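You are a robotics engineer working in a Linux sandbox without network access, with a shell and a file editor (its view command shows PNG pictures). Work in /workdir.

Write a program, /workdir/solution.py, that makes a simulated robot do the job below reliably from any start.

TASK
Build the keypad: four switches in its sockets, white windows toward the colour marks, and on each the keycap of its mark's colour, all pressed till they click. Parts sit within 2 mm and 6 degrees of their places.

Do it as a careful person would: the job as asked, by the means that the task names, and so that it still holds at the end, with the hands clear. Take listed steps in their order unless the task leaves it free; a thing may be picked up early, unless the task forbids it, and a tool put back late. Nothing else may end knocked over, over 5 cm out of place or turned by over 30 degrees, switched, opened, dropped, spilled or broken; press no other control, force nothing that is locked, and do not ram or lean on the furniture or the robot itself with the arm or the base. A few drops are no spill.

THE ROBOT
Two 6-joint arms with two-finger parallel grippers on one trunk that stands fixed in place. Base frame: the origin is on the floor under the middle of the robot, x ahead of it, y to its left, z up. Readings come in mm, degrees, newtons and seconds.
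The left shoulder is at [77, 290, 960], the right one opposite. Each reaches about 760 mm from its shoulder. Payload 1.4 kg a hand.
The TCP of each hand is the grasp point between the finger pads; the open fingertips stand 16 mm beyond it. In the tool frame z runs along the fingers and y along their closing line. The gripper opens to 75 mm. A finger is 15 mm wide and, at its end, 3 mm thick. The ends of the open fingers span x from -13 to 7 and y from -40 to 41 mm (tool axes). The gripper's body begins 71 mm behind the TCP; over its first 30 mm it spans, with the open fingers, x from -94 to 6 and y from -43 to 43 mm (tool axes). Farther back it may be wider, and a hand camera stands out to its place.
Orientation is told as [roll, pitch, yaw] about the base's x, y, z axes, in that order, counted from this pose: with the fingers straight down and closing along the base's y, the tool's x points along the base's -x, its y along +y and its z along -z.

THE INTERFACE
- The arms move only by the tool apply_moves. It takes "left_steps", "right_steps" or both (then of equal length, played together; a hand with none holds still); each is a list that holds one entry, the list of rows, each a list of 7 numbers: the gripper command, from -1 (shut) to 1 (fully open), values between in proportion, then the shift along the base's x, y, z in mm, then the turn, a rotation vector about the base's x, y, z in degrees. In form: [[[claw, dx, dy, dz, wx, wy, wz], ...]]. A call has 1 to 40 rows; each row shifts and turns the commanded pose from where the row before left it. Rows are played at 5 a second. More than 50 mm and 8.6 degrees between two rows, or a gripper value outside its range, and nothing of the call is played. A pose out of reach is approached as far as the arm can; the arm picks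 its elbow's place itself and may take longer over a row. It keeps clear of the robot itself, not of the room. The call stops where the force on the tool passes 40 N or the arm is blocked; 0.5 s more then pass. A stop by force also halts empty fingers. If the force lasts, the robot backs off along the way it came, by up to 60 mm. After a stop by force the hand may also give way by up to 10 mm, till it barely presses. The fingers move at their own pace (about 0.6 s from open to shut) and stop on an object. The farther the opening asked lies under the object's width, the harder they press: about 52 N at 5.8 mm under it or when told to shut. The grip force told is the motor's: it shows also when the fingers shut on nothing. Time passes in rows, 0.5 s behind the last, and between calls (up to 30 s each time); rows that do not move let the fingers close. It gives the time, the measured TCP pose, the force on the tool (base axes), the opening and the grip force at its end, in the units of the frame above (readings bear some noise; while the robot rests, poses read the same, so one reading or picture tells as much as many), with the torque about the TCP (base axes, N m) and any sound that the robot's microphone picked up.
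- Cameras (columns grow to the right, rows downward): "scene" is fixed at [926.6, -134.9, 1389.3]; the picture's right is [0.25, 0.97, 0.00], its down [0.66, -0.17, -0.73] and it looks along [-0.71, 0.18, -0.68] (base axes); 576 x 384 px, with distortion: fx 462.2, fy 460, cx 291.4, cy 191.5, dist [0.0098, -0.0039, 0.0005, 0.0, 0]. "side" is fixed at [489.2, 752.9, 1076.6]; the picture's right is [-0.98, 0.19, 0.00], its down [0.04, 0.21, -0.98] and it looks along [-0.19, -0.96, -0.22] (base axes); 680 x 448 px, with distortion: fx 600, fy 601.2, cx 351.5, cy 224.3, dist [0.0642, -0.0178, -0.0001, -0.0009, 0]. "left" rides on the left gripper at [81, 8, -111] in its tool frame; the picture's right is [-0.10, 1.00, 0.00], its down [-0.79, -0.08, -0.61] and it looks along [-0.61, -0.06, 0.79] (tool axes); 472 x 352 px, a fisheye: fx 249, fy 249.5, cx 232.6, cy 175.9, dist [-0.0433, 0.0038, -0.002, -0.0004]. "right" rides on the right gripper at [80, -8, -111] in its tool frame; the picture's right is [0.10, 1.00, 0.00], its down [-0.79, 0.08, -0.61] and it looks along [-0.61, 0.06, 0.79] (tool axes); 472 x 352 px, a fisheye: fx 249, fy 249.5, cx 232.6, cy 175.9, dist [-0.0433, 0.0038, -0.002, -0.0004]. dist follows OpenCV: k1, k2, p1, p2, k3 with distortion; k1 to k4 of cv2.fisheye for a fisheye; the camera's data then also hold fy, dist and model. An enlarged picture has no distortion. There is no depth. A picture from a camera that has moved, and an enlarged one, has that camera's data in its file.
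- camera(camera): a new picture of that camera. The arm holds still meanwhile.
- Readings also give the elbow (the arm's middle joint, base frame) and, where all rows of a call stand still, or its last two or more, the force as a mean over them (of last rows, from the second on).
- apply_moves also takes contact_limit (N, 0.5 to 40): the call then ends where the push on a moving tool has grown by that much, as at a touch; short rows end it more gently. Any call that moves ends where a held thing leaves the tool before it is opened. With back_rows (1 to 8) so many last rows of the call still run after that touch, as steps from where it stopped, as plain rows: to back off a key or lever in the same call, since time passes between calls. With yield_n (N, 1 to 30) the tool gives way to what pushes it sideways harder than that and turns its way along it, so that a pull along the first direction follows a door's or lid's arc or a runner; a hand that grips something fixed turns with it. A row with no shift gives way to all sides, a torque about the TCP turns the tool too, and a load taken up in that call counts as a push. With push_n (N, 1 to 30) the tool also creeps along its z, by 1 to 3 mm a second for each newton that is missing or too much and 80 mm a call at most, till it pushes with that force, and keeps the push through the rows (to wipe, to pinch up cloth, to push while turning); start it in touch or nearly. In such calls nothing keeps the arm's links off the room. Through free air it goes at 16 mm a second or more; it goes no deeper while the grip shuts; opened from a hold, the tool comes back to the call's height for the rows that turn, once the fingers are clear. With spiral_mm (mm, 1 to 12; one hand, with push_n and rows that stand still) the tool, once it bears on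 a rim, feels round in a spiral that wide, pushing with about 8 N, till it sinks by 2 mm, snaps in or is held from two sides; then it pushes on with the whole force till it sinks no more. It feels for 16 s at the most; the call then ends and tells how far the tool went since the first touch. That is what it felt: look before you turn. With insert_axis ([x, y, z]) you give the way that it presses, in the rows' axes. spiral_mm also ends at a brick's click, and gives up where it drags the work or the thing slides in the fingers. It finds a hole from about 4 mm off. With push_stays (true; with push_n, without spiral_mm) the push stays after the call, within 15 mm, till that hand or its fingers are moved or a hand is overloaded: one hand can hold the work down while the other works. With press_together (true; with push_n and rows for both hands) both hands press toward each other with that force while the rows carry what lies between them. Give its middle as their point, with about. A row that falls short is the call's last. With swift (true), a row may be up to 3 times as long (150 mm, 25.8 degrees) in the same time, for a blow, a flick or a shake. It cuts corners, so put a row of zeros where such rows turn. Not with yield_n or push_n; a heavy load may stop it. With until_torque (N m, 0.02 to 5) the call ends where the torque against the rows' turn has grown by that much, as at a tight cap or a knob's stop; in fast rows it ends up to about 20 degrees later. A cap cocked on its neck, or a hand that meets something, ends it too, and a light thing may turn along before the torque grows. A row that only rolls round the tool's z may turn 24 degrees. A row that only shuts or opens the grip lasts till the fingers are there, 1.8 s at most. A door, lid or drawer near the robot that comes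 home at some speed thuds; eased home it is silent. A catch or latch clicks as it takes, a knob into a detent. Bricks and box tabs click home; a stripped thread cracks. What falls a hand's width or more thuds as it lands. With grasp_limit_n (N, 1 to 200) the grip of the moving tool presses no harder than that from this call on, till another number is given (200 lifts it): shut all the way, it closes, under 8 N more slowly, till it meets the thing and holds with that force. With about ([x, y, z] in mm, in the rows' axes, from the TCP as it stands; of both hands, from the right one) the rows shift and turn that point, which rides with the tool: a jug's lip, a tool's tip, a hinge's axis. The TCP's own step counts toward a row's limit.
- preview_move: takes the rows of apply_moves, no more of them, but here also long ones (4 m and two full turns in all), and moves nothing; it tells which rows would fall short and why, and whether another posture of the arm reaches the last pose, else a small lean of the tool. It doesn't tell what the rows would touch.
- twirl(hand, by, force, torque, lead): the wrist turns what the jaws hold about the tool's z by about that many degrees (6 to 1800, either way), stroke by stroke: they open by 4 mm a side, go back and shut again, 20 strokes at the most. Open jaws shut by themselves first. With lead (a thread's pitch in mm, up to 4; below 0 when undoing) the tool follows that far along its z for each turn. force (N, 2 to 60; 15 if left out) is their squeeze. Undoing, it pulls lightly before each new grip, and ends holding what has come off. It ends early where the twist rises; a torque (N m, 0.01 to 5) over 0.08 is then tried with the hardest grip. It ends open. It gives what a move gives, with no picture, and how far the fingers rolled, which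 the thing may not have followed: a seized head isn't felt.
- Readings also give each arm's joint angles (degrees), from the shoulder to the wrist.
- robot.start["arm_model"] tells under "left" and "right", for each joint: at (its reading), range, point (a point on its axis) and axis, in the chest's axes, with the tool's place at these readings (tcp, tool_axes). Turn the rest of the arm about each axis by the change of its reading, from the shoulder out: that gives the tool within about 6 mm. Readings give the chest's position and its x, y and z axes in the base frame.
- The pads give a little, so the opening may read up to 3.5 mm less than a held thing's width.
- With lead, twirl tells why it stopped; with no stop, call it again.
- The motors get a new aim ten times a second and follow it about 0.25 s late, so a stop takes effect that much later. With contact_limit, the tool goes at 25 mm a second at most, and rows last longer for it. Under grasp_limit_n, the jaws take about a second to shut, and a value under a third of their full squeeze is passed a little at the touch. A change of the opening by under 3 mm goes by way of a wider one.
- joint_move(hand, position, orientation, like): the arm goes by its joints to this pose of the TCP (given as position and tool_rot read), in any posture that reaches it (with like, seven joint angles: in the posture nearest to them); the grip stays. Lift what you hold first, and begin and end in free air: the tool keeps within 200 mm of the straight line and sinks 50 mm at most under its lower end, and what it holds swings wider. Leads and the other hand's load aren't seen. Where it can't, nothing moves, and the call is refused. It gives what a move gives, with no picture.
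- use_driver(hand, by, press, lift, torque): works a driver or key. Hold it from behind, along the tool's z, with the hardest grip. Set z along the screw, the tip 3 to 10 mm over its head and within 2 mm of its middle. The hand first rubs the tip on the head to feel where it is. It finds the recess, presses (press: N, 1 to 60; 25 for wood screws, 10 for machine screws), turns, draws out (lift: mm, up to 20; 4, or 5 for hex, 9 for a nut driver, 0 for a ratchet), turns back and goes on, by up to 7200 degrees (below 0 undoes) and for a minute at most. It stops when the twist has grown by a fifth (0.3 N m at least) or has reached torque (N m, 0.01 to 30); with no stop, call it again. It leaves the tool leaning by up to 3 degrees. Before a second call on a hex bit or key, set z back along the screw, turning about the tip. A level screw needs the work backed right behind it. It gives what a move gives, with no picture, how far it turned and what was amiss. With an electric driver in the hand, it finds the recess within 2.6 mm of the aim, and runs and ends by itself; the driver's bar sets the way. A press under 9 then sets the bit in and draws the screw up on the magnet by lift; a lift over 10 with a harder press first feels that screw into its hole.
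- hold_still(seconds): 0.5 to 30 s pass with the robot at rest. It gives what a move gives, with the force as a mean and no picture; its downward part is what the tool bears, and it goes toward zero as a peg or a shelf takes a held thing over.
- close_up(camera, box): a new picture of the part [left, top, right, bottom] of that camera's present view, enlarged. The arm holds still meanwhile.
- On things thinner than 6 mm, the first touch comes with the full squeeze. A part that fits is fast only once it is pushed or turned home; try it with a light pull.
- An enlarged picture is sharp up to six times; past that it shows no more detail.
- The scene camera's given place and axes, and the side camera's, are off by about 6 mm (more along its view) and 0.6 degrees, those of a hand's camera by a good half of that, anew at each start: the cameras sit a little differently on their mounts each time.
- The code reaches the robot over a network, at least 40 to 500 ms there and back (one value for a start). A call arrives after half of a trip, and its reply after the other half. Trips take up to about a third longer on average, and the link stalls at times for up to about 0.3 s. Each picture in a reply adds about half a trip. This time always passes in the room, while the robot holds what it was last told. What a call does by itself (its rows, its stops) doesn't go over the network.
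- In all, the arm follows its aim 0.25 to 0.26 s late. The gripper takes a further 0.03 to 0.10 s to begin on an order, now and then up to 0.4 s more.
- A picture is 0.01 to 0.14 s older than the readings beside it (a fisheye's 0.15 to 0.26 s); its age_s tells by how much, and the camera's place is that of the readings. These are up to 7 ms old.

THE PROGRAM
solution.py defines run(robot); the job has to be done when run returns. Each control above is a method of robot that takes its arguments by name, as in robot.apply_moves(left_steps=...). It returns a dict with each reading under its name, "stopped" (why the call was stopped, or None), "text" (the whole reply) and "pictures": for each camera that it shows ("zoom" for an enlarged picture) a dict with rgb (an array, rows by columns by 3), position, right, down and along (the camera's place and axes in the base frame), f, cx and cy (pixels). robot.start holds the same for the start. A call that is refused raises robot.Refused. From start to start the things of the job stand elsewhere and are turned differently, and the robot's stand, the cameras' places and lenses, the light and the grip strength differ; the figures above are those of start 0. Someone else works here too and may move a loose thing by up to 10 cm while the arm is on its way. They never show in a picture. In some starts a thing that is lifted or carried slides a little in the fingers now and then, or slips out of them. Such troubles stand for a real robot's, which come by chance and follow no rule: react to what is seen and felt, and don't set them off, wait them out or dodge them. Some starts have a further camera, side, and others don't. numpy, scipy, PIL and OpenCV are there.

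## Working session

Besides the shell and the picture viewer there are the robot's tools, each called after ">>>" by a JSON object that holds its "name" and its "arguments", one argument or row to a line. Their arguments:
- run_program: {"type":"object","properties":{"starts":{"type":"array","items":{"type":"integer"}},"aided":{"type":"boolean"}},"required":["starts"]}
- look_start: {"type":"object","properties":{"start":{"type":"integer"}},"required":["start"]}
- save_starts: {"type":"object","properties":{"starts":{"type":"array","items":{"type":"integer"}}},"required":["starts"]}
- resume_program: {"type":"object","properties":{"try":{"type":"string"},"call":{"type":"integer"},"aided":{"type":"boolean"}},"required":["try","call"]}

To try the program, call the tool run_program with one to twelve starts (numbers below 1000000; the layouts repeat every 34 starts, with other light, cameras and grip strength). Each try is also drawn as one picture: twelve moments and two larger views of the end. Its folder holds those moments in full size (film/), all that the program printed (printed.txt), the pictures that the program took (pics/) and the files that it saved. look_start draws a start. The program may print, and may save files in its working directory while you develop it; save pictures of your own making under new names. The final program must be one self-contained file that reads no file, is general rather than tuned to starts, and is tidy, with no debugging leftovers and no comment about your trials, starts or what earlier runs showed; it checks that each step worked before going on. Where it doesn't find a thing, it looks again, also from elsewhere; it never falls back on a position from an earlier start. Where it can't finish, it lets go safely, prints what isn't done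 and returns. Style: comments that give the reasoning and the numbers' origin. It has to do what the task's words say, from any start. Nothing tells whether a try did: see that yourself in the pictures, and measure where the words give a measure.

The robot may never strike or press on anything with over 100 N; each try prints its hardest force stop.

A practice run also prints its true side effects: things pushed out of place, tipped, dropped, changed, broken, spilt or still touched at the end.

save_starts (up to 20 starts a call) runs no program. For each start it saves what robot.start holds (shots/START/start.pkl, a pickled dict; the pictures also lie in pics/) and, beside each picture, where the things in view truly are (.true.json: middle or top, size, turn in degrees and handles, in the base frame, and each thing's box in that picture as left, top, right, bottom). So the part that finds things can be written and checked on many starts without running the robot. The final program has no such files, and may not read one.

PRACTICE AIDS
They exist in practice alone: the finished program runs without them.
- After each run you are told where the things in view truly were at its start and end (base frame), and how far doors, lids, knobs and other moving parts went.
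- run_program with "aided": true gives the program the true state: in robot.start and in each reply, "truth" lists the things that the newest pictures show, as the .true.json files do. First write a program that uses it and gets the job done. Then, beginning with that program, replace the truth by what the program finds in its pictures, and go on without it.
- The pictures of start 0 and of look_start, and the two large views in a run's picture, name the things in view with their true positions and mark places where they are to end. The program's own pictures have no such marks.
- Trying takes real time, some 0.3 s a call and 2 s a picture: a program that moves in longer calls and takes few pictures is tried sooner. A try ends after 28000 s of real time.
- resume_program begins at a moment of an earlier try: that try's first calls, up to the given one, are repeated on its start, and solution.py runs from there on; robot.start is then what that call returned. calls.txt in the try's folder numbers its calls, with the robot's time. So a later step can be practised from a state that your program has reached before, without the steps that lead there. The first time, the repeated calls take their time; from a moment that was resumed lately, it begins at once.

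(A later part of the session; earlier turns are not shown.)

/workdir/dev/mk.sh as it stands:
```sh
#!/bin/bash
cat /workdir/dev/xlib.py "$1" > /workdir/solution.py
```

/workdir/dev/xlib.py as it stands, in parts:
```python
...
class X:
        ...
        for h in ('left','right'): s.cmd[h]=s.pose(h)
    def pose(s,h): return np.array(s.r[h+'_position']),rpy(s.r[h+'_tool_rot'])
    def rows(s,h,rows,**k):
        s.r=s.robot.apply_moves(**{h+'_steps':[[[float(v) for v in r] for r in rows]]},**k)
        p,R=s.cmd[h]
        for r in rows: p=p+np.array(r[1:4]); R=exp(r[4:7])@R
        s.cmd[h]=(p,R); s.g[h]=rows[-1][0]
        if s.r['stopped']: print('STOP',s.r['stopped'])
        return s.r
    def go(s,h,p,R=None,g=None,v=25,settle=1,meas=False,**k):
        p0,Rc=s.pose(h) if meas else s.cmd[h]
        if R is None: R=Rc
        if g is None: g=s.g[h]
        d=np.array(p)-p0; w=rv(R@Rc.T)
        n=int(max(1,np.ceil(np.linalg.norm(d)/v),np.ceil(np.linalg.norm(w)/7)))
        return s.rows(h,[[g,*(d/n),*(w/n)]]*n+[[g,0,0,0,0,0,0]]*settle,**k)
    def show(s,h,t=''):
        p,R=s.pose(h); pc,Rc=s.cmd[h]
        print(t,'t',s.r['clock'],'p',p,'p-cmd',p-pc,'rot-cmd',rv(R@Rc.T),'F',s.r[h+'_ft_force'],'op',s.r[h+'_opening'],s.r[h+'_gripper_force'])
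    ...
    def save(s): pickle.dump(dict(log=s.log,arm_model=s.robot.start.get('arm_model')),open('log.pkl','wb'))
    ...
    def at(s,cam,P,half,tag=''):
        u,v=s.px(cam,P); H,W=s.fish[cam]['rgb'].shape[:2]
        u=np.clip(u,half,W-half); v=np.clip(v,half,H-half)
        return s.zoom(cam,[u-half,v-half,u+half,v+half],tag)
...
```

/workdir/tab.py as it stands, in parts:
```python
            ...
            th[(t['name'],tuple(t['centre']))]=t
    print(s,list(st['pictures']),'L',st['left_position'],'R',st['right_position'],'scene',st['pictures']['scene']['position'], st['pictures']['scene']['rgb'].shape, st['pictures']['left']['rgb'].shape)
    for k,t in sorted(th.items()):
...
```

```bash
cd /workdir/runs/005_start0; ls . ; cut -c1-150 printed.txt | head -46; cd /workdir; cat > dev/mont.py <<'E'
import sys,pickle,cv2,numpy as np
def bright(i,t=150):
    i=i.astype(float); g=t/max(np.percentile(i.max(2),70),1); return np.clip(i*g,0,255).astype(np.uint8)
def mont(ims,cols=4,size=472,out='/workdir/v/m.png',labels=None):
    T=[]
    for k,i in enumerate(ims):
        s=size/max(i.shape[:2]); i=cv2.resize(i,None,fx=s,fy=s,interpolation=cv2.INTER_AREA if s<1 else cv2.INTER_CUBIC)
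        o=np.zeros((size,size,3),np.uint8); o[:i.shape[0],:i.shape[1]]=i[:size,:size]
        if labels: cv2.putText(o,str(labels[k]),(4,16),0,.5,(255,255,0),1)
        T.append(o)
    while len(T)%cols: T.append(T[0]*0)
    cv2.imwrite(out,np.vstack([np.hstack(T[i:i+cols]) for i in range(0,len(T),cols)])[:,:,::-1])
if __name__=='__main__':
    L=pickle.load(open(sys.argv[1]+'/log.pkl','rb'))['log']
    idx=eval(sys.argv[2]) if len(sys.argv)>2 else range(len(L))
    mont([bright(L[i]['pic']['rgb']) for i in idx],int(sys.argv[3]) if len(sys.argv)>3 else 4,int(sys.argv[4]) if len(sys.argv)>4 else 472,labels=[f"{i} {L[i]['cam']} {L[i]['tag']} f{L[i]['pic']['f']:.0f}" for i in idx])
E
python3 dev/mont.py runs/005_start0 "range(18)" 5 380
```

```text
calls.txt
film
film.png
log.pkl
pics
printed.txt
solution.py
case t 5.3 p [419.3 -31.9 844.1] p-cmd [-11.7  17.1  14.1] rot-cmd [-0.4 -0.2 -0.2] F [1.4, -1.0, 0.0] op 74.9 0.0
case t 6.6 p [419.  -30.3 843. ] p-cmd [-12.   18.7  13. ] rot-cmd [-0.64 -0.15 38.8 ] F [-0.4, 0.4, 2.0] op 74.9 0.1
case t 7.9 p [418.3 -29.3 841.9] p-cmd [-12.7  19.7  11.9] rot-cmd [-1.14  0.06 76.39] F [-1.3, 1.2, 1.1] op 74.9 0.0
case t 11.8 p [418.2 -27.9 839.9] p-cmd [-12.8  21.1   9.9] rot-cmd [ 0.42 -0.49 39.3 ] F [3.1, -3.3, 0.4] op 74.9 0.2
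case t 13.9 p [418.2 -27.9 810.9] p-cmd [-12.8  21.1  10.9] rot-cmd [ 0.17 -0.72 39.7 ] F [2.4, -3.2, -0.1] op 74.9 0.1
sw t 19.4 p [351.5  92.8 815.1] p-cmd [-12.5  20.8  10.1] rot-cmd [-0.49  0.34 39.8 ] F [4.4, -2.8, -1.7] op 74.9 0.1
sw t 21.7 p [350.2  92.3 815.5] p-cmd [-13.8  20.3  10.5] rot-cmd [-0.68 -0.01 39.3 ] F [-1.0, 0.3, -0.5] op 74.9 0.0
sw t 24.4 p [350.   92.7 816.2] p-cmd [-14.   20.7  11.2] rot-cmd [ 0.07 -0.41 39.4 ] F [-1.0, -0.2, -0.6] op 74.9 0.1
sw t 26.9 p [351.   93.4 815.1] p-cmd [-13.   21.4  10.1] rot-cmd [ 0.34 -0.24 39.  ] F [2.8, -0.4, -0.1] op 74.9 0.1
sw t 28.1 p [351.   93.4 815.1] p-cmd [-13.   21.4  10.1] rot-cmd [ 0.4  -0.09 -6.  ] F [2.5, -1.4, -0.2] op 74.9 0.0
cap t 34.6 p [502.8  90.2 818.5] p-cmd [-39.2  22.2  18.5] rot-cmd [-0.07 -0.12 -9.  ] F [3.5, -1.5, -1.1] op 74.9 0.0
cap t 35.9 p [502.7  91.1 819. ] p-cmd [-39.3  23.1  19. ] rot-cmd [-0.39 -0.44 29.9 ] F [4.9, -1.8, -2.4] op 74.9 0.0
cap t 37.5 p [502.3  92.7 819.4] p-cmd [-39.7  24.7  19.4] rot-cmd [-1.   -0.53 61.89] F [-2.0, 1.6, 0.6] op 74.9 0.1
[0.5 0.  0. ] t 42.2 p [407.9  96.3 848.7] p-cmd [-42.6  26.3  18.7] rot-cmd [ 0.18 -0.5  61.7 ] F [3.8, -0.9, -0.1] op 74.9 0.0
[0.5 0.  0. ] t 43.2 p [409.3  96.1 849.5] p-cmd [-41.7  26.1  19.5] rot-cmd [ 0.09 -0.56 61.8 ] F [-1.4, 1.0, -0.6] op 74.9 0.1
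[0.5 0.  0. ] t 44.3 p [410.6  95.6 849.8] p-cmd [-40.9  25.6  19.8] rot-cmd [-0.09 -0.67 61.8 ] F [-2.3, 1.0, -0.3] op 74.9 0.0
[0.5 0.  0. ] t 45.4 p [411.8  94.9 850.6] p-cmd [-40.2  24.9  20.6] rot-cmd [-0.18 -0.72 61.8 ] F [3.3, -0.9, 0.8] op 74.9 0.0
[0.5 0.  0. ] t 46.5 p [412.   94.8 849.9] p-cmd [-40.5  24.8  19.9] rot-cmd [-0.09 -0.67 61.8 ] F [-2.6, 0.9, 0.2] op 74.9 0.0
[0.5 0.  0. ] t 47.5 p [413.2  94.4 850.3] p-cmd [-39.8  24.4  20.3] rot-cmd [-0.09 -0.67 61.8 ] F [-3.0, 1.1, 0.3] op 74.9 0.0
[-0.5 -0.  -0. ] t 48.6 p [412.7  94.4 850. ] p-cmd [-39.8  24.4  20. ] rot-cmd [-0.09 -0.67 61.8 ] F [-0.6, -0.7, -0.6] op 74.9 0.0
[-0.5 -0.  -0. ] t 49.7 p [411.7  94.6 849.2] p-cmd [-40.3  24.6  19.2] rot-cmd [ 0.09 -0.56 61.7 ] F [0.5, 0.1, 0.3] op 74.9 0.1
[-0.5 -0.  -0. ] t 50.7 p [410.5  95.2 848.8] p-cmd [-41.   25.2  18.8] rot-cmd [ 0.18 -0.5  61.7 ] F [3.0, -0.3, 0.7] op 74.9 0.1
[-0.5 -0.  -0. ] t 51.8 p [410.5  95.2 848.8] p-cmd [-40.5  25.2  18.8] rot-cmd [ 0.18 -0.5  61.7 ] F [1.9, -0.5, -0.7] op 74.9 0.1
[-0.5 -0.  -0. ] t 52.9 p [410.4  95.2 849.3] p-cmd [-40.1  25.2  19.3] rot-cmd [ 0.09 -0.56 61.7 ] F [2.9, -0.6, -0.9] op 74.9 0.2
[-0.5 -0.  -0. ] t 53.9 p [409.2  95.9 848.6] p-cmd [-40.8  25.9  18.6] rot-cmd [ 0.18 -0.5  61.7 ] F [3.7, -0.6, -0.2] op 74.9 0.1
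[2 0 0] t 55.0 p [410.7  95.5 849.6] p-cmd [-41.3  25.5  19.6] rot-cmd [-0.   -0.61 61.8 ] F [-0.6, 0.9, -1.1] op 74.9 0.0
[-2  0  0] t 56.0 p [408.4  96.  848.9] p-cmd [-41.6  26.   18.9] rot-cmd [ 0.18 -0.5  61.7 ] F [2.1, -1.2, 0.0] op 74.9 0.2
[0.  0.5 0. ] t 57.1 p [408.3  97.1 848.7] p-cmd [-41.7  26.6  18.7] rot-cmd [ 0.18 -0.5  61.8 ] F [3.1, -1.6, 0.8] op 74.9 0.0
[0.  0.5 0. ] t 58.2 p [408.3  97.1 848.7] p-cmd [-41.7  26.1  18.7] rot-cmd [ 0.18 -0.5  61.8 ] F [3.3, -0.9, 0.6] op 74.9 0.0
[0.  0.5 0. ] t 59.2 p [408.   97.8 848.8] p-cmd [-42.   26.3  18.8] rot-cmd [ 0.18 -0.5  61.9 ] F [2.4, -1.3, -0.2] op 74.9 0.0
[0.  0.5 0. ] t 60.3 p [408.   97.8 848.8] p-cmd [-42.   25.8  18.8] rot-cmd [ 0.18 -0.5  61.9 ] F [2.3, -1.4, -0.4] op 74.9 0.0
[0.  0.5 0. ] t 61.4 p [408.6  98.6 848.7] p-cmd [-41.4  26.1  18.7] rot-cmd [ 0.18 -0.5  61.9 ] F [-0.2, -0.1, -0.1] op 74.9 0.1
[0.  0.5 0. ] t 62.4 p [408.6  98.6 848.7] p-cmd [-41.4  25.6  18.7] rot-cmd [ 0.18 -0.5  61.9 ] F [-0.4, 0.7, -0.1] op 74.9 0.1
[-0.  -0.5 -0. ] t 63.5 p [408.6  98.6 848.7] p-cmd [-41.4  26.1  18.7] rot-cmd [ 0.18 -0.5  61.9 ] F [-1.0, -1.0, -0.1] op 74.9 0.1
[-0.  -0.5 -0. ] t 64.6 p [408.8  97.6 849. ] p-cmd [-41.2  25.6  19. ] rot-cmd [ 0.09 -0.56 61.8 ] F [-2.0, 0.2, 0.5] op 74.9 0.0
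[-0.  -0.5 -0. ] t 65.7 p [408.8  97.6 849. ] p-cmd [-41.2  26.1  19. ] rot-cmd [ 0.09 -0.56 61.8 ] F [-2.9, 0.9, 0.2] op 74.9 0.0
[-0.  -0.5 -0. ] t 66.7 p [408.5  96.9 849.3] p-cmd [-41.5  25.9  19.3] rot-cmd [ 0.09 -0.56 61.7 ] F [-1.2, 1.8, 0.0] op 74.9 0.1
[-0.  -0.5 -0. ] t 67.8 p [408.5  96.9 849.3] p-cmd [-41.5  26.4  19.3] rot-cmd [ 0.09 -0.56 61.7 ] F [0.0, 0.6, -0.1] op 74.9 0.2
[-0.  -0.5 -0. ] t 68.8 p [408.   95.5 849. ] p-cmd [-42.   25.5  19. ] rot-cmd [-0.   -0.61 61.7 ] F [0.4, 0.8, 0.6] op 74.9 0.1
[0 2 0] t 69.9 p [408.6  97.3 848.9] p-cmd [-41.4  25.3  18.9] rot-cmd [ 0.09 -0.56 61.9 ] F [1.4, -0.6, 0.0] op 74.9 0.1
[ 0 -2  0] t 70.9 p [409.3  95.2 849.4] p-cmd [-40.7  25.2  19.4] rot-cmd [-0.09 -0.67 61.7 ] F [-2.1, 2.2, -0.5] op 74.9 0.1
[0.  0.  0.5] t 72.0 p [408.2  95.5 849.8] p-cmd [-41.8  25.5  19.3] rot-cmd [ 0.09 -0.56 61.7 ] F [1.7, -0.2, -1.3] op 74.9 0.0
[0.  0.  0.5] t 73.1 p [408.3  95.5 849.8] p-cmd [-41.7  25.5  18.8] rot-cmd [ 0.09 -0.56 61.7 ] F [1.5, -0.3, -0.9] op 74.9 0.0
[0.  0.  0.5] t 74.1 p [408.3  95.6 849.9] p-cmd [-41.7  25.6  18.4] rot-cmd [ 0.09 -0.56 61.7 ] F [0.0, 0.6, -0.3] op 74.9 0.0
[0.  0.  0.5] t 75.2 p [409.4  95.3 850.9] p-cmd [-40.6  25.3  18.9] rot-cmd [-0.   -0.61 61.7 ] F [-0.9, 0.6, 0.1] op 74.9 0.1
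[0.  0.  0.5] t 76.3 p [409.5  95.4 851.9] p-cmd [-40.5  25.4  19.4] rot-cmd [-0.   -0.61 61.7 ] F [-0.9, 0.8, -0.7] op 74.9 0.2
```

View /workdir/v/m.png

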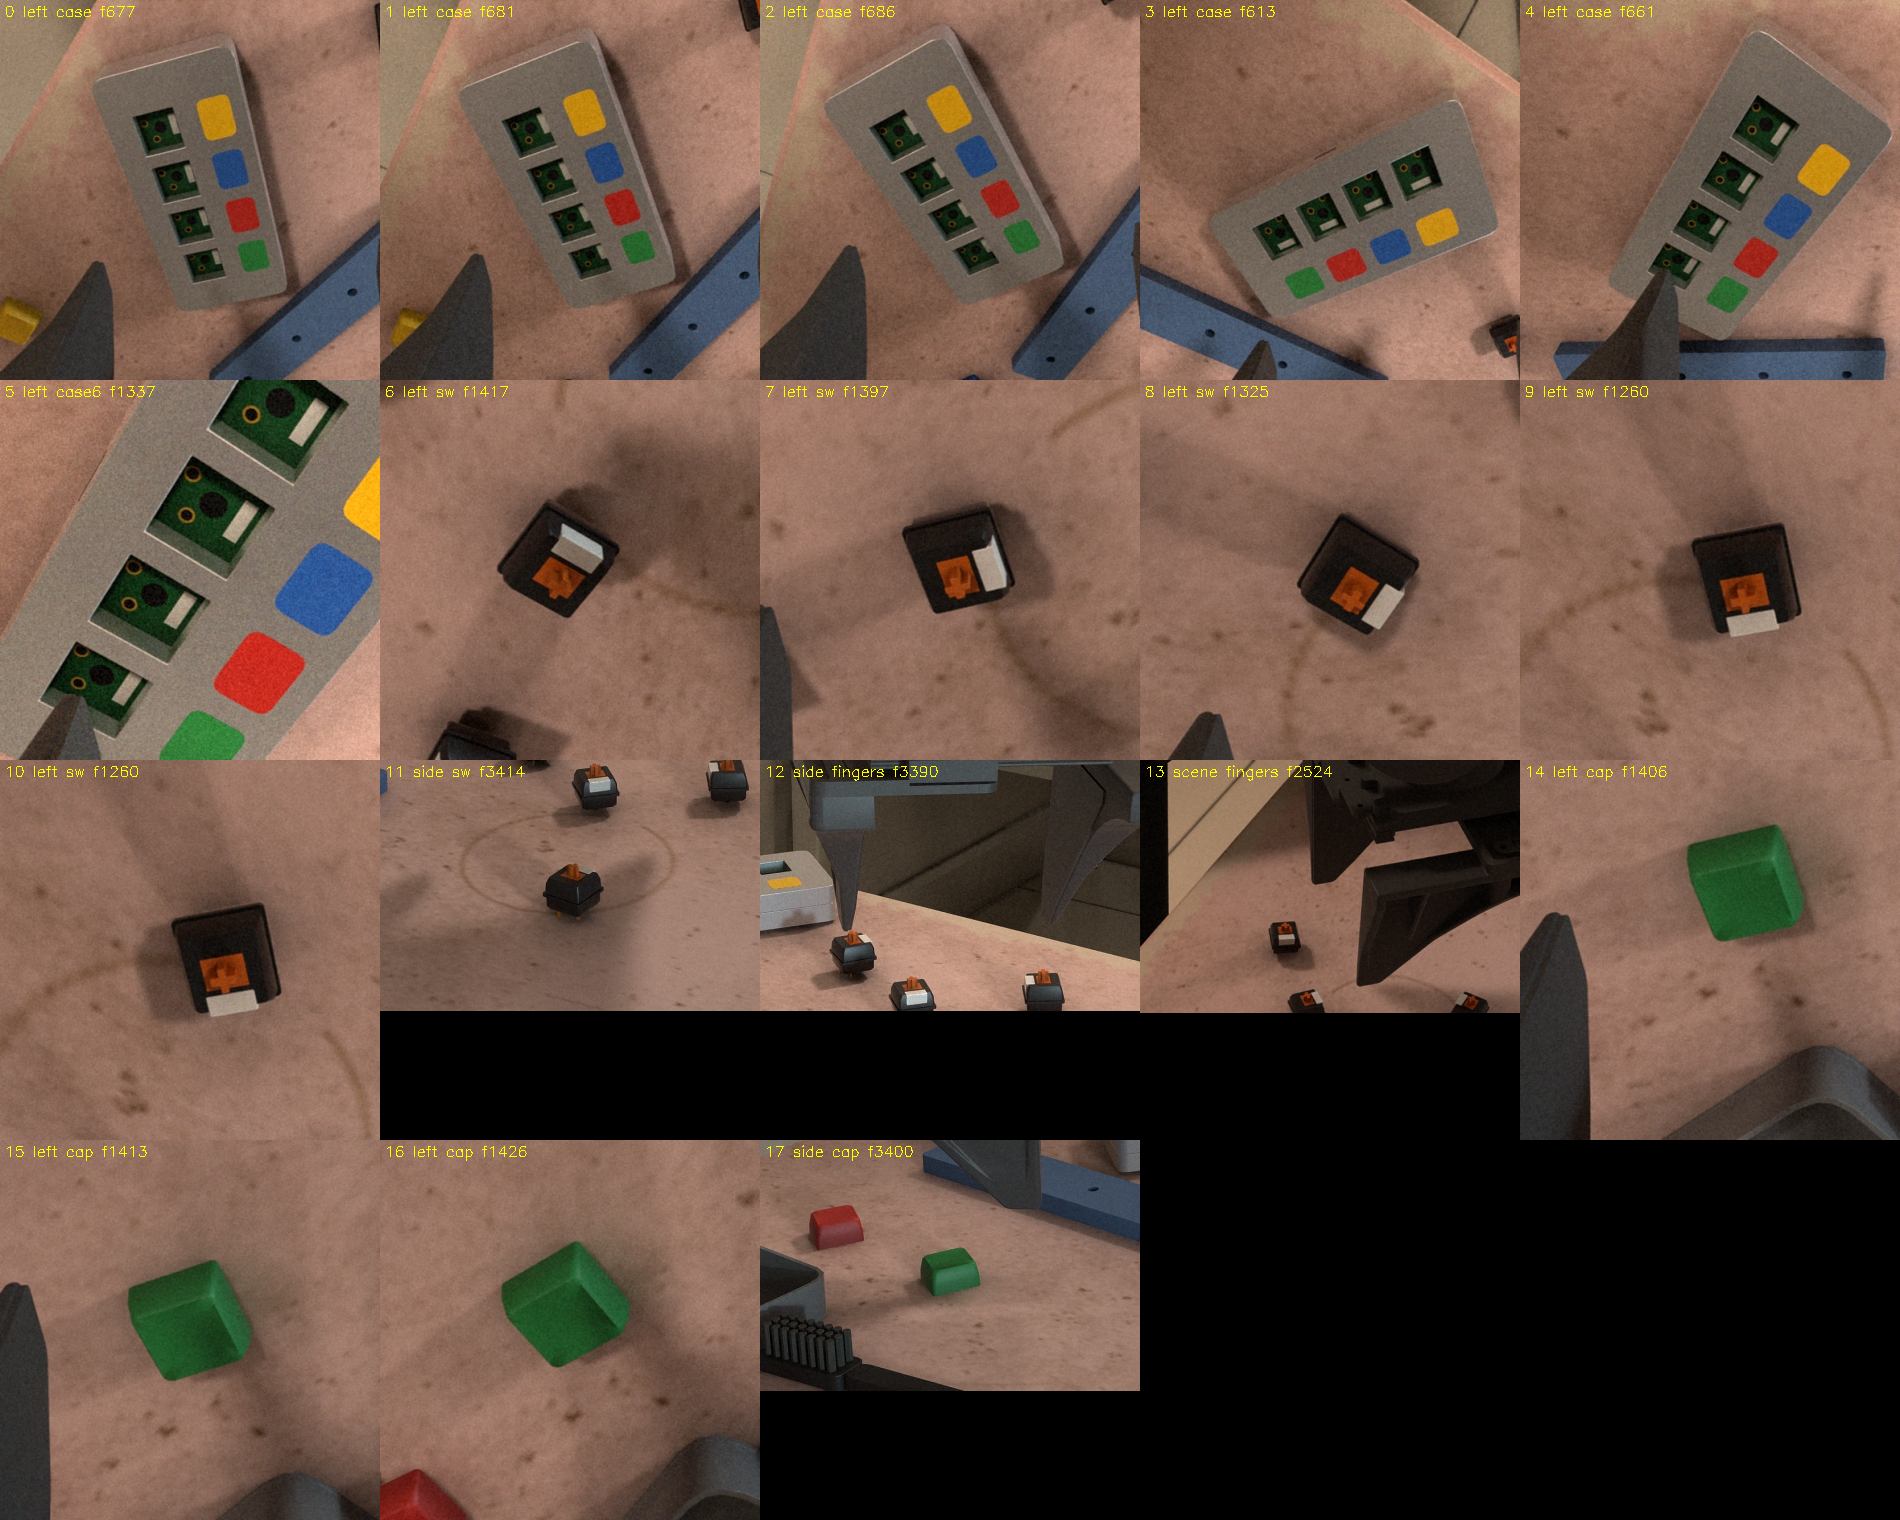

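```bash
cd /workdir/dev && cat > vis0.py <<'E'
import numpy as np, cv2, pickle
from scipy.spatial.transform import Rotation as Rot
from scipy.optimize import least_squares
from scipy.ndimage import map_coordinates, gaussian_filter1d
np.set_printoptions(precision=2,suppress=True,linewidth=160)
R0=np.diag([-1.,1,-1])
def rpy(a): return Rot.from_euler('xyz',a,degrees=True).as_matrix()@R0
def rv(R): return np.degrees(Rot.from_matrix(R).as_rotvec())
def exp(w): return Rot.from_rotvec(np.radians(w)).as_matrix()
def T(R=np.eye(3),p=(0,0,0)):
    M=np.eye(4);M[:3,:3]=R;M[:3,3]=p;return M
inv=np.linalg.inv
def camT(p):
    R=np.array([p['right'],p['down'],p['along']]).T; return T(Rot.from_matrix(R).as_matrix(),p['position'])
def ap(M,P): return P@M[:3,:3].T+M[:3,3]
def proj(p,Q): return Q[...,:2]/Q[...,2:]*p['f']+[p['cx'],p['cy']]
def step(M,d): return M@T(exp(d[3:6]),d[:3])
def load(r): return pickle.load(open(f'/workdir/runs/{r}/log.pkl','rb'))['log']
def sample(img,uv): 
    s=uv.shape[:-1]; u=uv.reshape(-1,s[-1],2).astype(np.float32)
    return cv2.remap(img,u[...,0],u[...,1],cv2.INTER_LINEAR,borderMode=cv2.BORDER_REPLICATE).reshape(*s,-1)
def edges(img,uv,n,r):
    t=np.arange(-r,r+.01,.5); pr=sample(img,uv[:,None]+n[:,None]*t[None,:,None])
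    g=np.linalg.norm(gaussian_filter1d(pr,2,axis=1,order=1),axis=2)
    k=g[:,1:-1].argmax(1)+1; i=np.arange(len(k)); a,b,c=g[i,k-1],g[i,k],g[i,k+1]
    return t[k]+.5*np.clip(.5*(a-c)/np.minimum(a-2*b+c,-1e-6),-1,1),b
E
cat > c1.py <<'E'
from vis0 import *
L=load('005_start0')[:5]
# case frame: x along the row, y toward marks, origin top centre
def model(g):
    pitch,sy,sw,my,mw,ml,hl,hw=g; P=[];D=[];K=[]
    def rect(cx,cy,a,b,trim,n,k):
        for d,o in(((1,0),(0,-b)),((0,1),(a,0)),((-1,0),(0,b)),((0,-1),(-a,0))):
            l=(a if d[0] else b)-trim
            for t in np.linspace(-l,l,n): P.append([cx+o[0]+d[0]*t,cy+o[1]+d[1]*t,0]);D.append([*d,0]);K.append(k)
    for i in range(4):
        rect((i-1.5)*pitch,sy,sw,sw,1,8,0); rect((i-1.5)*pitch,my,ml,mw,2.5,8,1)
    rect(0,0,hl,hw,6,20,2)
    return np.array(P),np.array(D),np.array(K)
g0=np.array([19.05,-6,7,14,6.5,6.5,50,24.])
def marks(p):
    hsv=cv2.cvtColor(cv2.GaussianBlur(p['rgb'],(0,0),2),cv2.COLOR_RGB2HSV); out=[]
    for lo,hi,s in((14,30,190),(100,120,130),(-6,4,180),(45,80,130)):
        h=(hsv[...,0].astype(int)-lo)%180
        m=((h<=hi-lo)&(hsv[...,1]>s)&(hsv[...,2]>(32 if lo==45 else 20))).astype(np.uint8)
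        n,l,st,c=cv2.connectedComponentsWithStats(m); out.append([c[k] for k in range(1,n) if 500<st[k,4]<4000])
    return out
import itertools
Ms=[];ims=[]
for e in L:
    p=e['pic']; C=camT(p); best=None
    W=T(exp([0,0,9]),[431,-49,768])
    for uv in itertools.product(*marks(p)):
        P=np.array([[(i-1.5)*19.05,14,0] for i in range(4)])
        f=lambda d:np.r_[(proj(p,ap(step(inv(C)@W,d),P))-uv).ravel(),d[3:]*.3]
        r=least_squares(f,np.zeros(6))
        if best is None or r.cost<best.cost: best=r
    Ms.append(step(inv(C)@W,best.x)); ims.append(cv2.GaussianBlur(p['rgb'].astype(np.float32),(0,0),.8))
g=g0.copy()
for it,r in enumerate([8,8,6,5,4,3,2.5,2.5]):
    P,D,K=model(g); obs=[]
    for e,M,im in zip(L,Ms,ims):
        p=e['pic'];uv=proj(p,ap(M,P));d=proj(p,ap(M,P+.1*D))-uv;d/=np.linalg.norm(d,axis=1)[:,None];n=d[:,::-1]*[1,-1]
        o,s=edges(im,uv,n,r);obs.append((uv+n*o[:,None],n,(s>1)*np.where(K==2,.3,1)))
    def f(x):
        gg=np.r_[19.05,x[:7]];P=model(gg)[0]
        return np.concatenate([((proj(e['pic'],ap(step(M,x[7+6*i:13+6*i]),P))-o[0])*o[1]).sum(1)*o[2] for i,(e,M,o) in enumerate(zip(L,Ms,obs))])
    s=least_squares(f,np.r_[g[1:],np.zeros(6*len(L))],loss='cauchy',f_scale=.5 if it>2 else 1.5)
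    g=np.r_[19.05,s.x[:7]];Ms=[step(M,s.x[7+6*i:13+6*i]) for i,M in enumerate(Ms)]
print(g,np.median(abs(s.fun)))
out=[]
for e,M in zip(L,Ms):
    C=camT(e['pic']);H=T(rpy(e['read']['left_tool_rot']),e['read']['left_position']);Ct=W@inv(M);Ht=Ct@inv(C)@H
    print('cam err',Ct[:3,3]-C[:3,3],'rot',rv(Ct[:3,:3]@C[:3,:3].T),'tcp',Ht[:3,3]-H[:3,3],e['read']['left_joint angles'])
    im=np.clip(e['pic']['rgb']*1.8,0,255).astype(np.uint8);im=cv2.resize(im,None,fx=2,fy=2,interpolation=cv2.INTER_CUBIC)
    for u in proj(e['pic'],ap(M,model(g)[0])): cv2.circle(im,tuple(np.round(u*2+.5).astype(int)),1,(0,255,255),-1)
    out.append(im)
cv2.imwrite('../v/m.png',np.hstack(out[3:5])[:,:,::-1])
E
python3 c1.py
```

```text
[19.05 -6.68  7.04 13.77  5.52  7.04 49.62 24.01] 0.12547541485050862
cam err [-2.8  -1.27 -2.23] rot [-0.29 -1.79  0.88] tcp [ 0.71 -0.55  0.4 ] [39.4, 74.6, 0.0, 16.6, 88.3, 89.8, 39.2]
cam err [-3.02 -2.01 -2.93] rot [-0.22 -2.01  0.98] tcp [ 1.08 -1.03  0.04] [39.7, 74.9, 0.0, 16.3, 88.1, 89.8, 33.5]
cam err [-3.15 -2.58 -3.05] rot [-0.02 -2.09  1.03] tcp [ 1.29 -1.18 -0.1 ] [40.2, 75.4, 0.0, 15.4, 88.1, 89.8, 26.6]
cam err [ 1.13 -2.22 -1.24] rot [ 0.42 -1.67  1.04] tcp [ 2.86 -0.96  0.07] [38.1, 48.6, 0.0, 67.6, 64.0, 90.6, 117.4]
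cam err [-2.86 -4.07 -2.92] rot [ 0.23 -2.13  0.7 ] tcp [ 0.48 -2.86 -0.37] [37.5, 56.3, 0.0, 59.9, 63.5, 90.6, 86.2]
```

View /workdir/v/m.png

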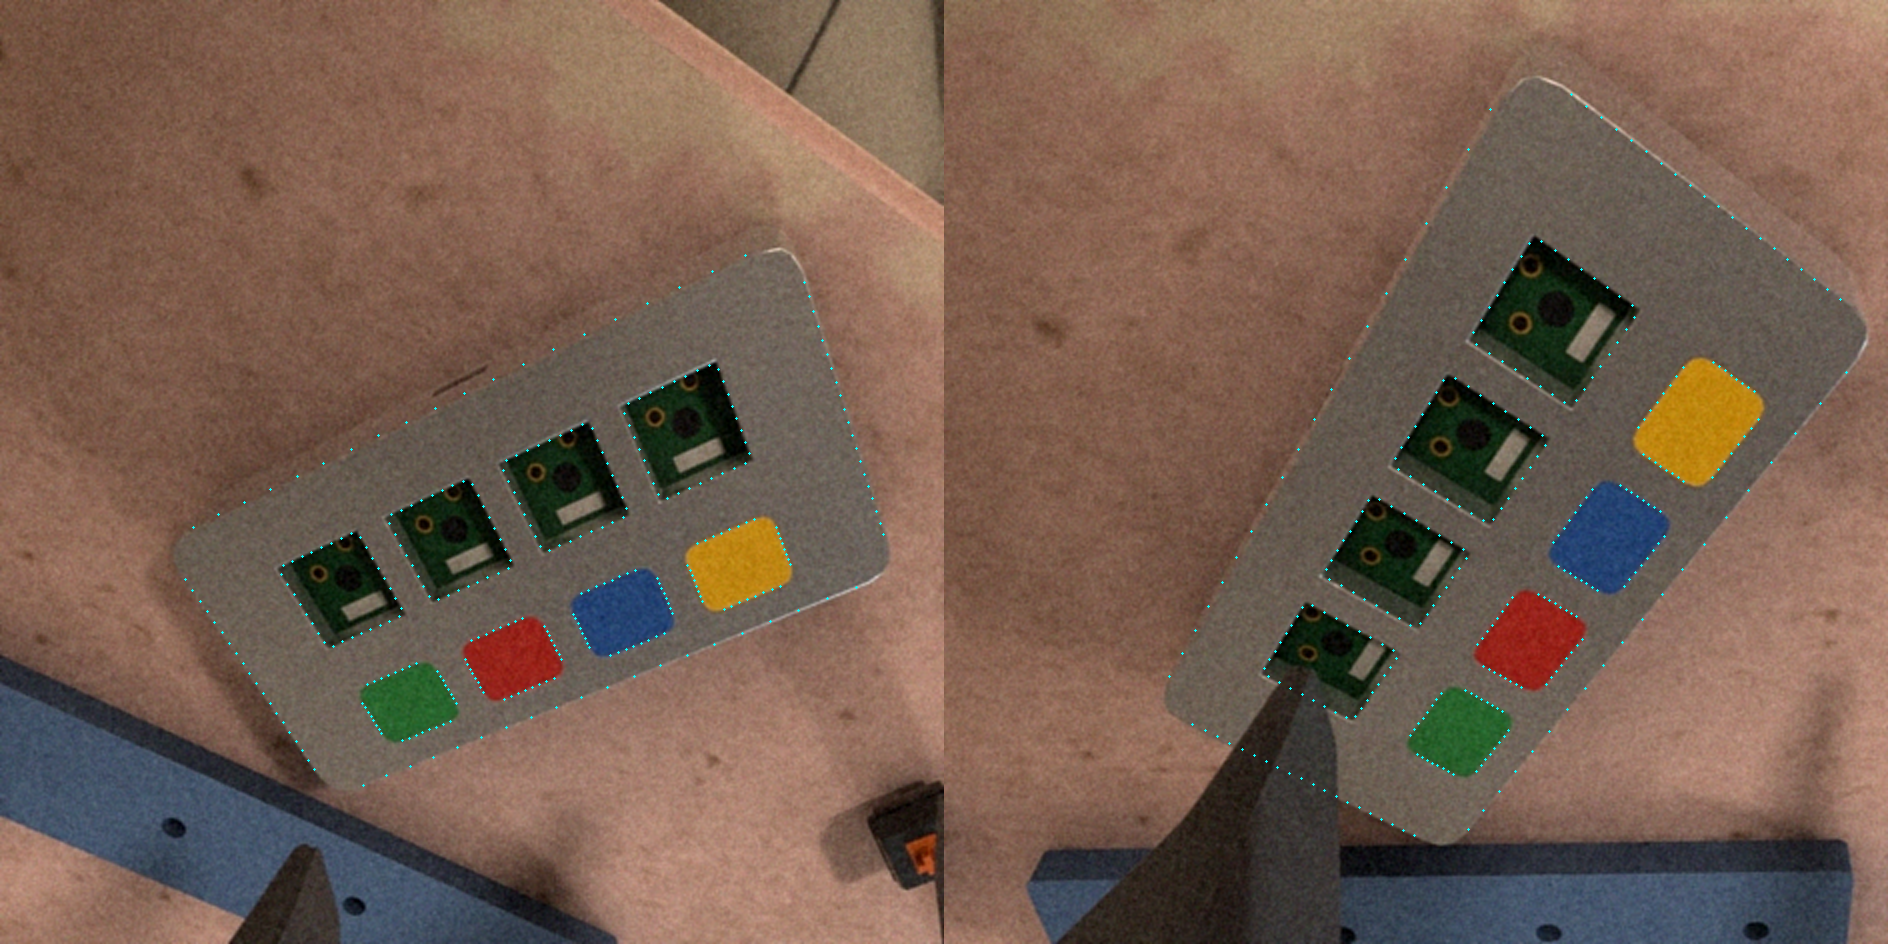

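```bash
cd /workdir/dev && cat > e2.py <<'E'
def G(mm): return mm/37.5-1
def run(robot):
    x=X(robot); h='left'
    x.go('right',[300,-330,980])
    def tip(): p,R=x.pose(h); return p+R@[0,0,16]
    def fine(p,R=None):
        x.go(h,p,R); 
        for i in range(2): x.go(h,x.cmd[h][0]+.8*(np.array(p)-x.pose(h)[0]))
    def showoff(tag,yaws,tilts=()):
        x.go(h,[400,300,950],rpy([0,0,0]))
        for yaw in yaws:
            x.go(h,[400,420,1000],rpy([0,0,yaw])); x.show(h,tag); x.at('side',tip(),38,tag)
        for a in tilts:
            x.go(h,[400,420,1000],rpy(a)); x.show(h,tag); x.at('side',tip(),38,tag)
        x.go(h,[400,300,950],rpy([0,0,0]))
    x.go(h,[400,300,950],g=-1); x.at(h,tip(),40,'shut')
    showoff('shut',[-15,-105])
    x.go(h,[363,73,830],rpy([0,0,3]),g=G(30))
    fine([363,73,800]); x.at(h,tip(),55,'above')
    fine([363,73,773]); x.show(h,'at'); x.at(h,tip(),40,'at'); x.at('side',tip(),55,'at')
    x.rows(h,[[-1,0,0,0,0,0,0]]*6,grasp_limit_n=25); x.show(h,'grip'); print(x.r['text']); x.at(h,tip(),40,'grip')
    x.go(h,[363,73,830]); x.show(h,'lift'); x.at(h,tip(),40,'lift')
    showoff('sw',[-15,-60,-105,75],[[0,-60,75],[60,0,-15]])
    x.go(h,[363,73,830],rpy([0,0,3])); fine([363,73,780]); fine([363,73,773.3])
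    x.rows(h,[[G(30),0,0,0,0,0,0]]*4); x.at(h,tip(),40,'put'); x.go(h,[363,73,830])
    x.save()
E
./mk.sh e2.py
```

```text
(no output)
```

>>> {"name": "run_program", "arguments": {
  "starts": [0]
}}

```text
start 0: the program ran to its end; ended at 63 s after 47 calls; force stops 0; side effects: none; picture: runs/006_start0/film.png
truly, at the start (base frame, mm): keypad case middle [431.0, -49.0, 759.0], turned -171.0 degrees; key switch middle [364.0, 72.0, 759.0], turned -176.0 degrees; key switch middle [386.0, 152.0, 759.0], turned -45.0 degrees; key switch middle [312.0, 76.0, 759.0], turned 81.0 degrees; key switch middle [380.0, 22.0, 759.0], turned -78.0 degrees; green keycap middle [542.0, 68.0, 755.0], turned 109.0 degrees; red keycap middle [589.0, 19.0, 755.0], turned -73.0 degrees; blue keycap middle [555.0, -88.0, 755.0], turned 15.0 degrees; yellow keycap middle [492.0, -146.0, 755.0], turned 140.0 degrees; red circuit board middle [484.0, 244.0, 753.0], turned -45.0 degrees; switch holder middle [501.0, -1.0, 754.0], turned -45.0 degrees; antistatic brush middle [546.0, 159.0, 758.0], turned -37.0 degrees; parts tray middle [648.0, 76.0, 758.0], turned -45.0 degrees; test key middle [538.0, 434.0, 768.0], slid to -0.0 (shut 0.0, open 2.0); heat key middle [687.0, 144.0, 770.0], slid to -0.0 (shut 0.0, open 2.0); tweezer leg middle [240.0, 507.0, 755.0], turned to -0.0 degrees (shut 0.0, open 4.0)
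truly, at the end (base frame, mm): keypad case middle [431.0, -49.0, 759.0], turned -171.0 degrees; key switch middle [363.0, 72.0, 759.0], turned 79.0 degrees; key switch middle [386.0, 152.0, 759.0], turned -45.0 degrees; key switch middle [312.0, 76.0, 759.0], turned 81.0 degrees; key switch middle [380.0, 22.0, 759.0], turned -78.0 degrees; green keycap middle [542.0, 68.0, 755.0], turned 109.0 degrees; red keycap middle [589.0, 19.0, 755.0], turned -73.0 degrees; blue keycap middle [555.0, -88.0, 755.0], turned 15.0 degrees; yellow keycap middle [492.0, -146.0, 755.0], turned 140.0 degrees; switch holder middle [501.0, -1.0, 754.0], turned -45.0 degrees; antistatic brush middle [546.0, 159.0, 758.0], turned -37.0 degrees; red circuit board middle [484.0, 244.0, 753.0], turned -45.0 degrees; parts tray middle [648.0, 76.0, 758.0], turned -45.0 degrees; heat key middle [687.0, 144.0, 770.0], slid to -0.0 (shut 0.0, open 2.0); top pedestal drawer middle [483.0, 186.0, 503.0], slid to 0.0 (shut 0.0, open 455.0); screen warmer middle [680.0, 257.0, 761.0], turned -45.0 degrees
truly, parts that move: test key slides from 0 (shut) to 2 (open) mm: -0 at the start, -0 to -0 on the way, -0 at the end; heat key slides from 0 (shut) to 2 (open) mm: -0 at the start, -0 to -0 on the way, -0 at the end; tweezer leg turns from 0 (shut) to 4 (open) degrees: -0 at the start, -0 to -0 on the way, -0 at the end; swivel cap turns from 0 (shut) to 360 (open) degrees: -0 at the start, -0 to -0 on the way, -0 at the end; top pedestal drawer slides from 0 (shut) to 455 (open) mm: 0 at the start, 0 to 0 on the way, 0 at the end
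shut t 8.4 p [ 401.1  419.2 1000.3] p-cmd [ 1.1 -0.8  0.3] rot-cmd [ 0.24 -0.27  0.1 ] F [-5.1, -1.3, -1.8] op 0.0 38.9
shut t 12.1 p [399.3 418.1 999.2] p-cmd [-0.7 -1.9 -0.8] rot-cmd [0.15 0.17 0.5 ] F [2.0, 0.8, 1.7] op 0.0 40.1
at t 26.4 p [363.5  72.5 772.8] p-cmd [-0.06  0.06 -0.6 ] rot-cmd [-0.09 -0.2  -0.1 ] F [0.7, -0.7, 0.5] op 30.1 0.0
grip t 29.4 p [362.7  73.3 772.6] p-cmd [-0.86  0.86 -0.8 ] rot-cmd [-0.09 -0.11 -0.1 ] F [-1.5, 0.8, 0.3] op 14.7 21.4
clock: 29.4
left_position: [362.7, 73.3, 772.6]
left_tool_rot: [-0.1, -0.1, 2.9]
left_ft_force: [-1.5, 0.8, 0.3]
left_mean force: [-0.81, 0.4, -0.11]
left_ft_torque: [0.0, 0.0, 0.01]
left_opening: 14.7
left_gripper_force: 21.4
left_joint angles: [32.9, 43.5, 0.0, 93.6, 42.8, 90.0, 35.8]
left_elbow: [228.9, 190.1, 1152.0]
right_position: [301.5, -330.2, 979.0]
right_tool_rot: [-0.1, -0.3, 0.0]
right_ft_force: [0.4, -0.3, 0.0]
right_mean force: [-0.55, -0.15, -0.12]
right_ft_torque: [-0.05, -0.01, 0.0]
right_opening: 74.9
right_gripper_force: 0.1
right_joint angles: [-6.0, 3.0, 0.0, 101.7, 75.0, 90.1, -6.0]
right_elbow: [93.9, -303.9, 1223.9]
left joints allow a turn about the tool's z of: [160.0, -80.0]
chest position: [-0.1, -0.1, 960.0]
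chest axes: [[1.0, 0.0, 0.0], [0.0, 1.0, 0.0], [0.0, 0.0, 1.0]]
lift t 31.1 p [360.5  72.6 829. ] p-cmd [-2.5 -0.4 -1. ] rot-cmd [ 0.   0.  -0.2] F [-3.8, 2.3, -1.0] op 14.7 21.7
sw t 36.5 p [ 400.8  420.9 1000.1] p-cmd [0.8 0.9 0.1] rot-cmd [ 0.05 -0.22  0.3 ] F [-3.9, -1.5, -1.2] op 14.7 21.4
sw t 39.0 p [399.6 419.4 998.7] p-cmd [-0.4 -0.6 -1.3] rot-cmd [-0.06  0.31  0.3 ] F [3.7, 0.7, 1.3] op 14.7 21.4
sw t 41.5 p [400.9 418.5 999.5] p-cmd [ 0.9 -1.5 -0.5] rot-cmd [0.27 0.24 0.3 ] F [3.4, 0.5, 0.1] op 14.7 21.3
sw t 42.7 p [400.9 418.5 999.4] p-cmd [ 0.9 -1.5 -0.6] rot-cmd [  -0.41    0.27 -179.7 ] F [3.0, 1.0, 1.6] op 14.7 21.4
sw t 45.6 p [ 400.6  418.6 1000.4] p-cmd [ 0.6 -1.4  0.4] rot-cmd [ 40.42 150.2  -89.8 ] F [0.7, 0.1, 0.6] op 14.7 21.6
sw t 47.1 p [400.9 417.6 999.8] p-cmd [ 0.9 -2.4 -0.2] rot-cmd [ 23.13  86.82 -51.85] F [2.2, -0.8, -0.7] op 14.7 21.1
```

```bash
cd /workdir; python3 dev/mont.py runs/006_start0 "[0,1,2,3,4,5,6,7,8,9,10,13]" 4 480
```

```text
(no output)
```

View /workdir/v/m.png

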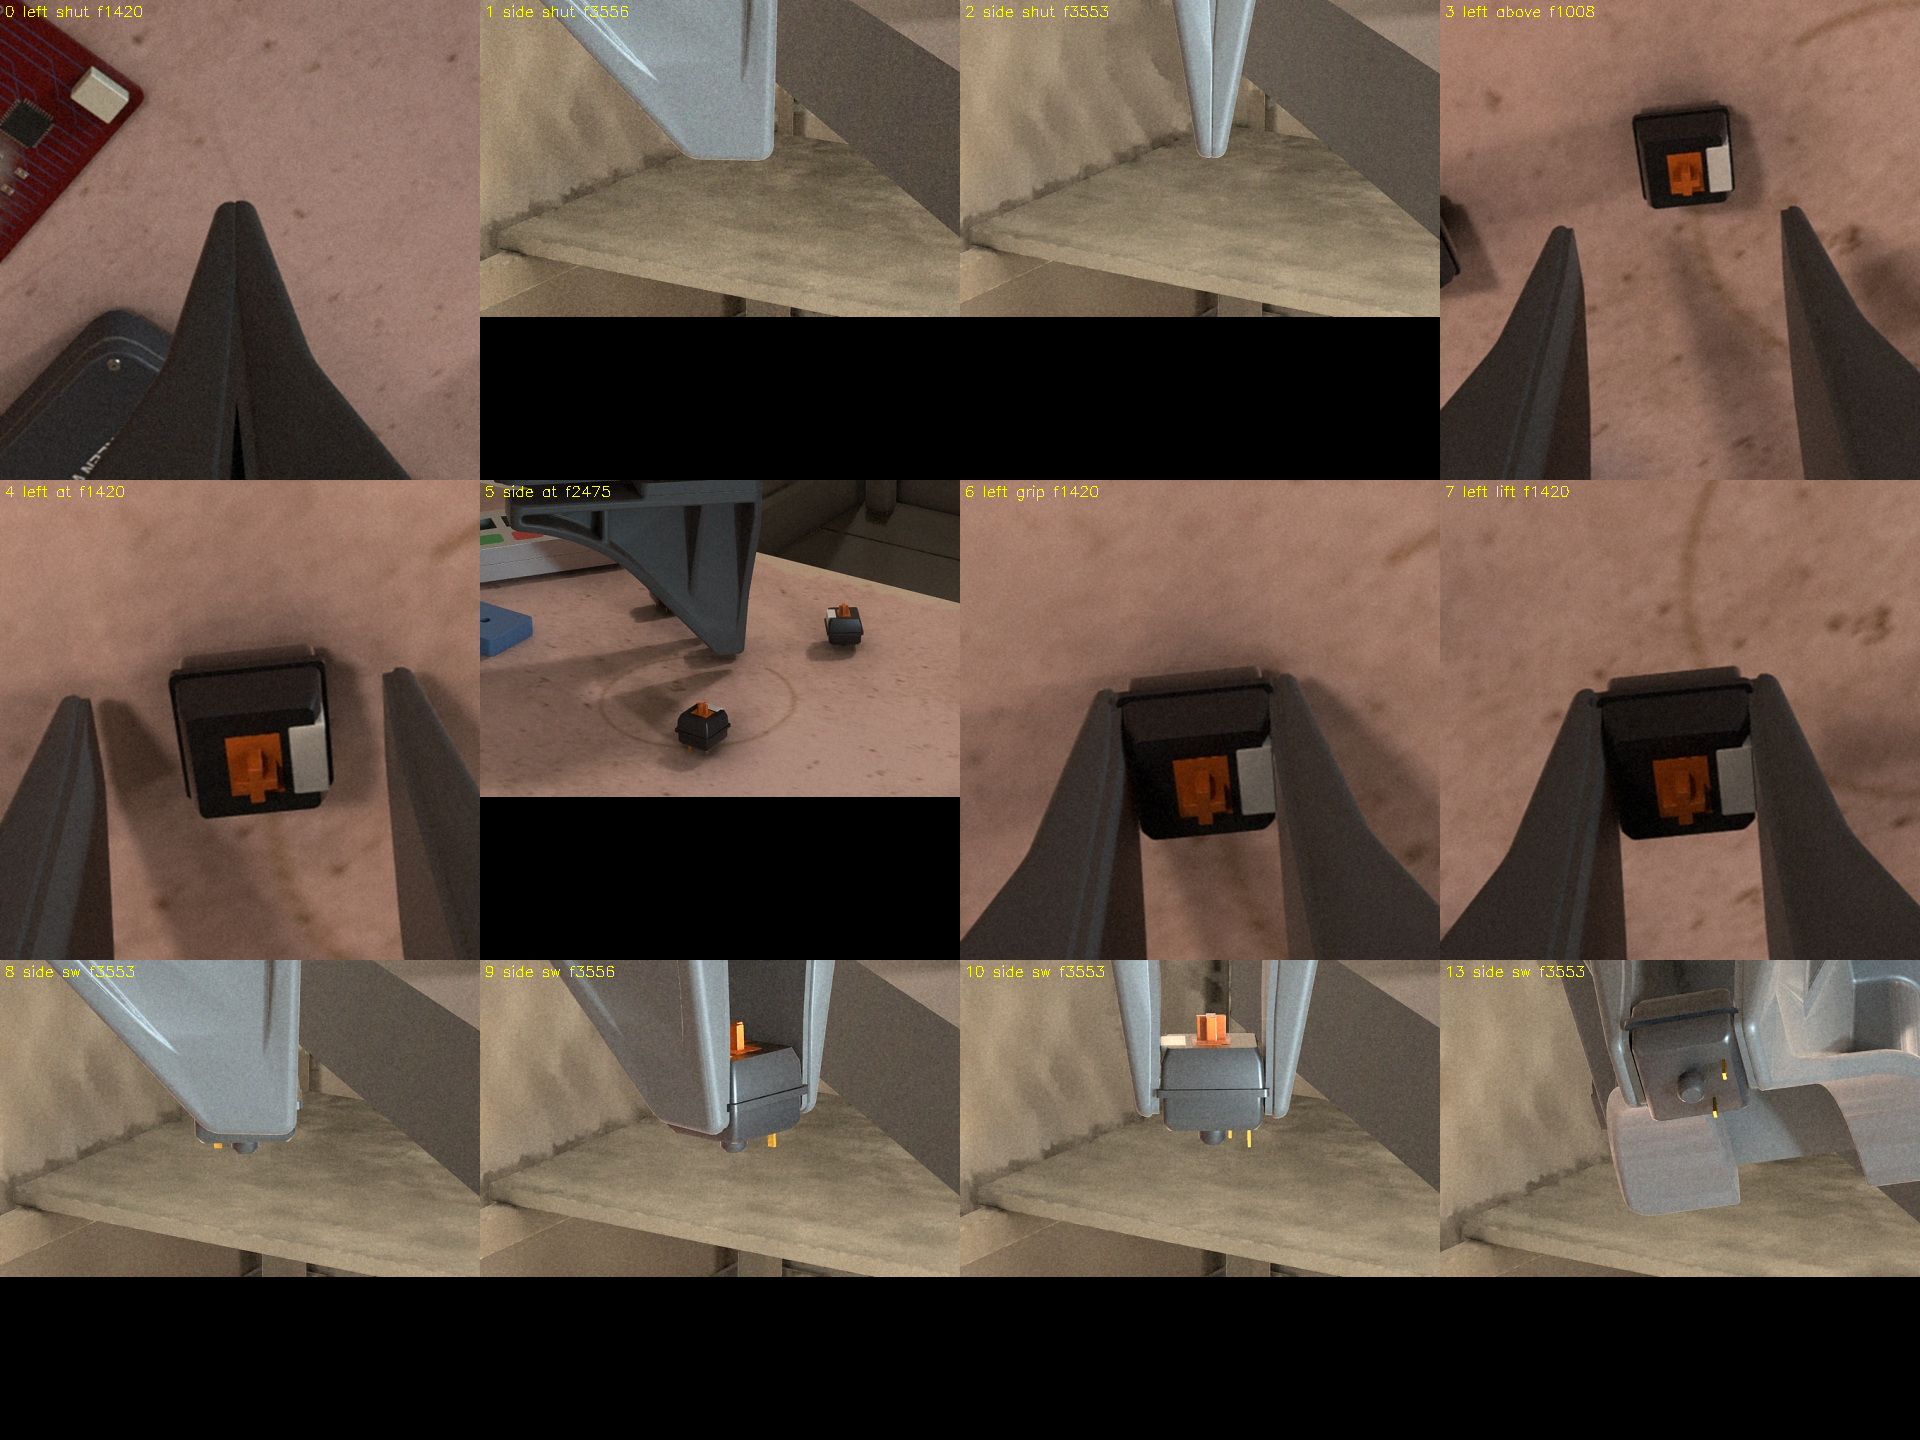

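```bash
cd /workdir/dev; cat > t.py <<'E'
from vis0 import *
from mont import *
L=load('006_start0')
out=[]
for i,c in((10,(357,175)),(8,(345,190)),(2,(357,160)),(13,(365,130))):
    e=L[i];p=e['pic'];H=T(rpy(e['read']['left_tool_rot']),e['read']['left_position'])
    z=ap(inv(camT(p)),ap(H,np.array([0,0,16.])))[2]; s=p['f']/z; print(i,z,s)
    k=30/s
    im=cv2.warpAffine(bright(p['rgb'],170),np.array([[k,0,420-k*c[0]],[0,k,420-k*c[1]]]),(840,840),flags=cv2.INTER_CUBIC)
    for t in range(0,840,30):
        for u in range(0,840,30): cv2.circle(im,(t,u),1 if (t%150 or u%150) else 3,(0,255,0),-1)
    out.append(im)
mont(out,2,840)
E
python3 t.py
```

```text
10 357.0595417211239 9.9496010745869
8 354.68522343638426 10.016205258230015
2 357.8382029820149 9.927950594415867
13 342.6976535411861 10.366572292777724
```

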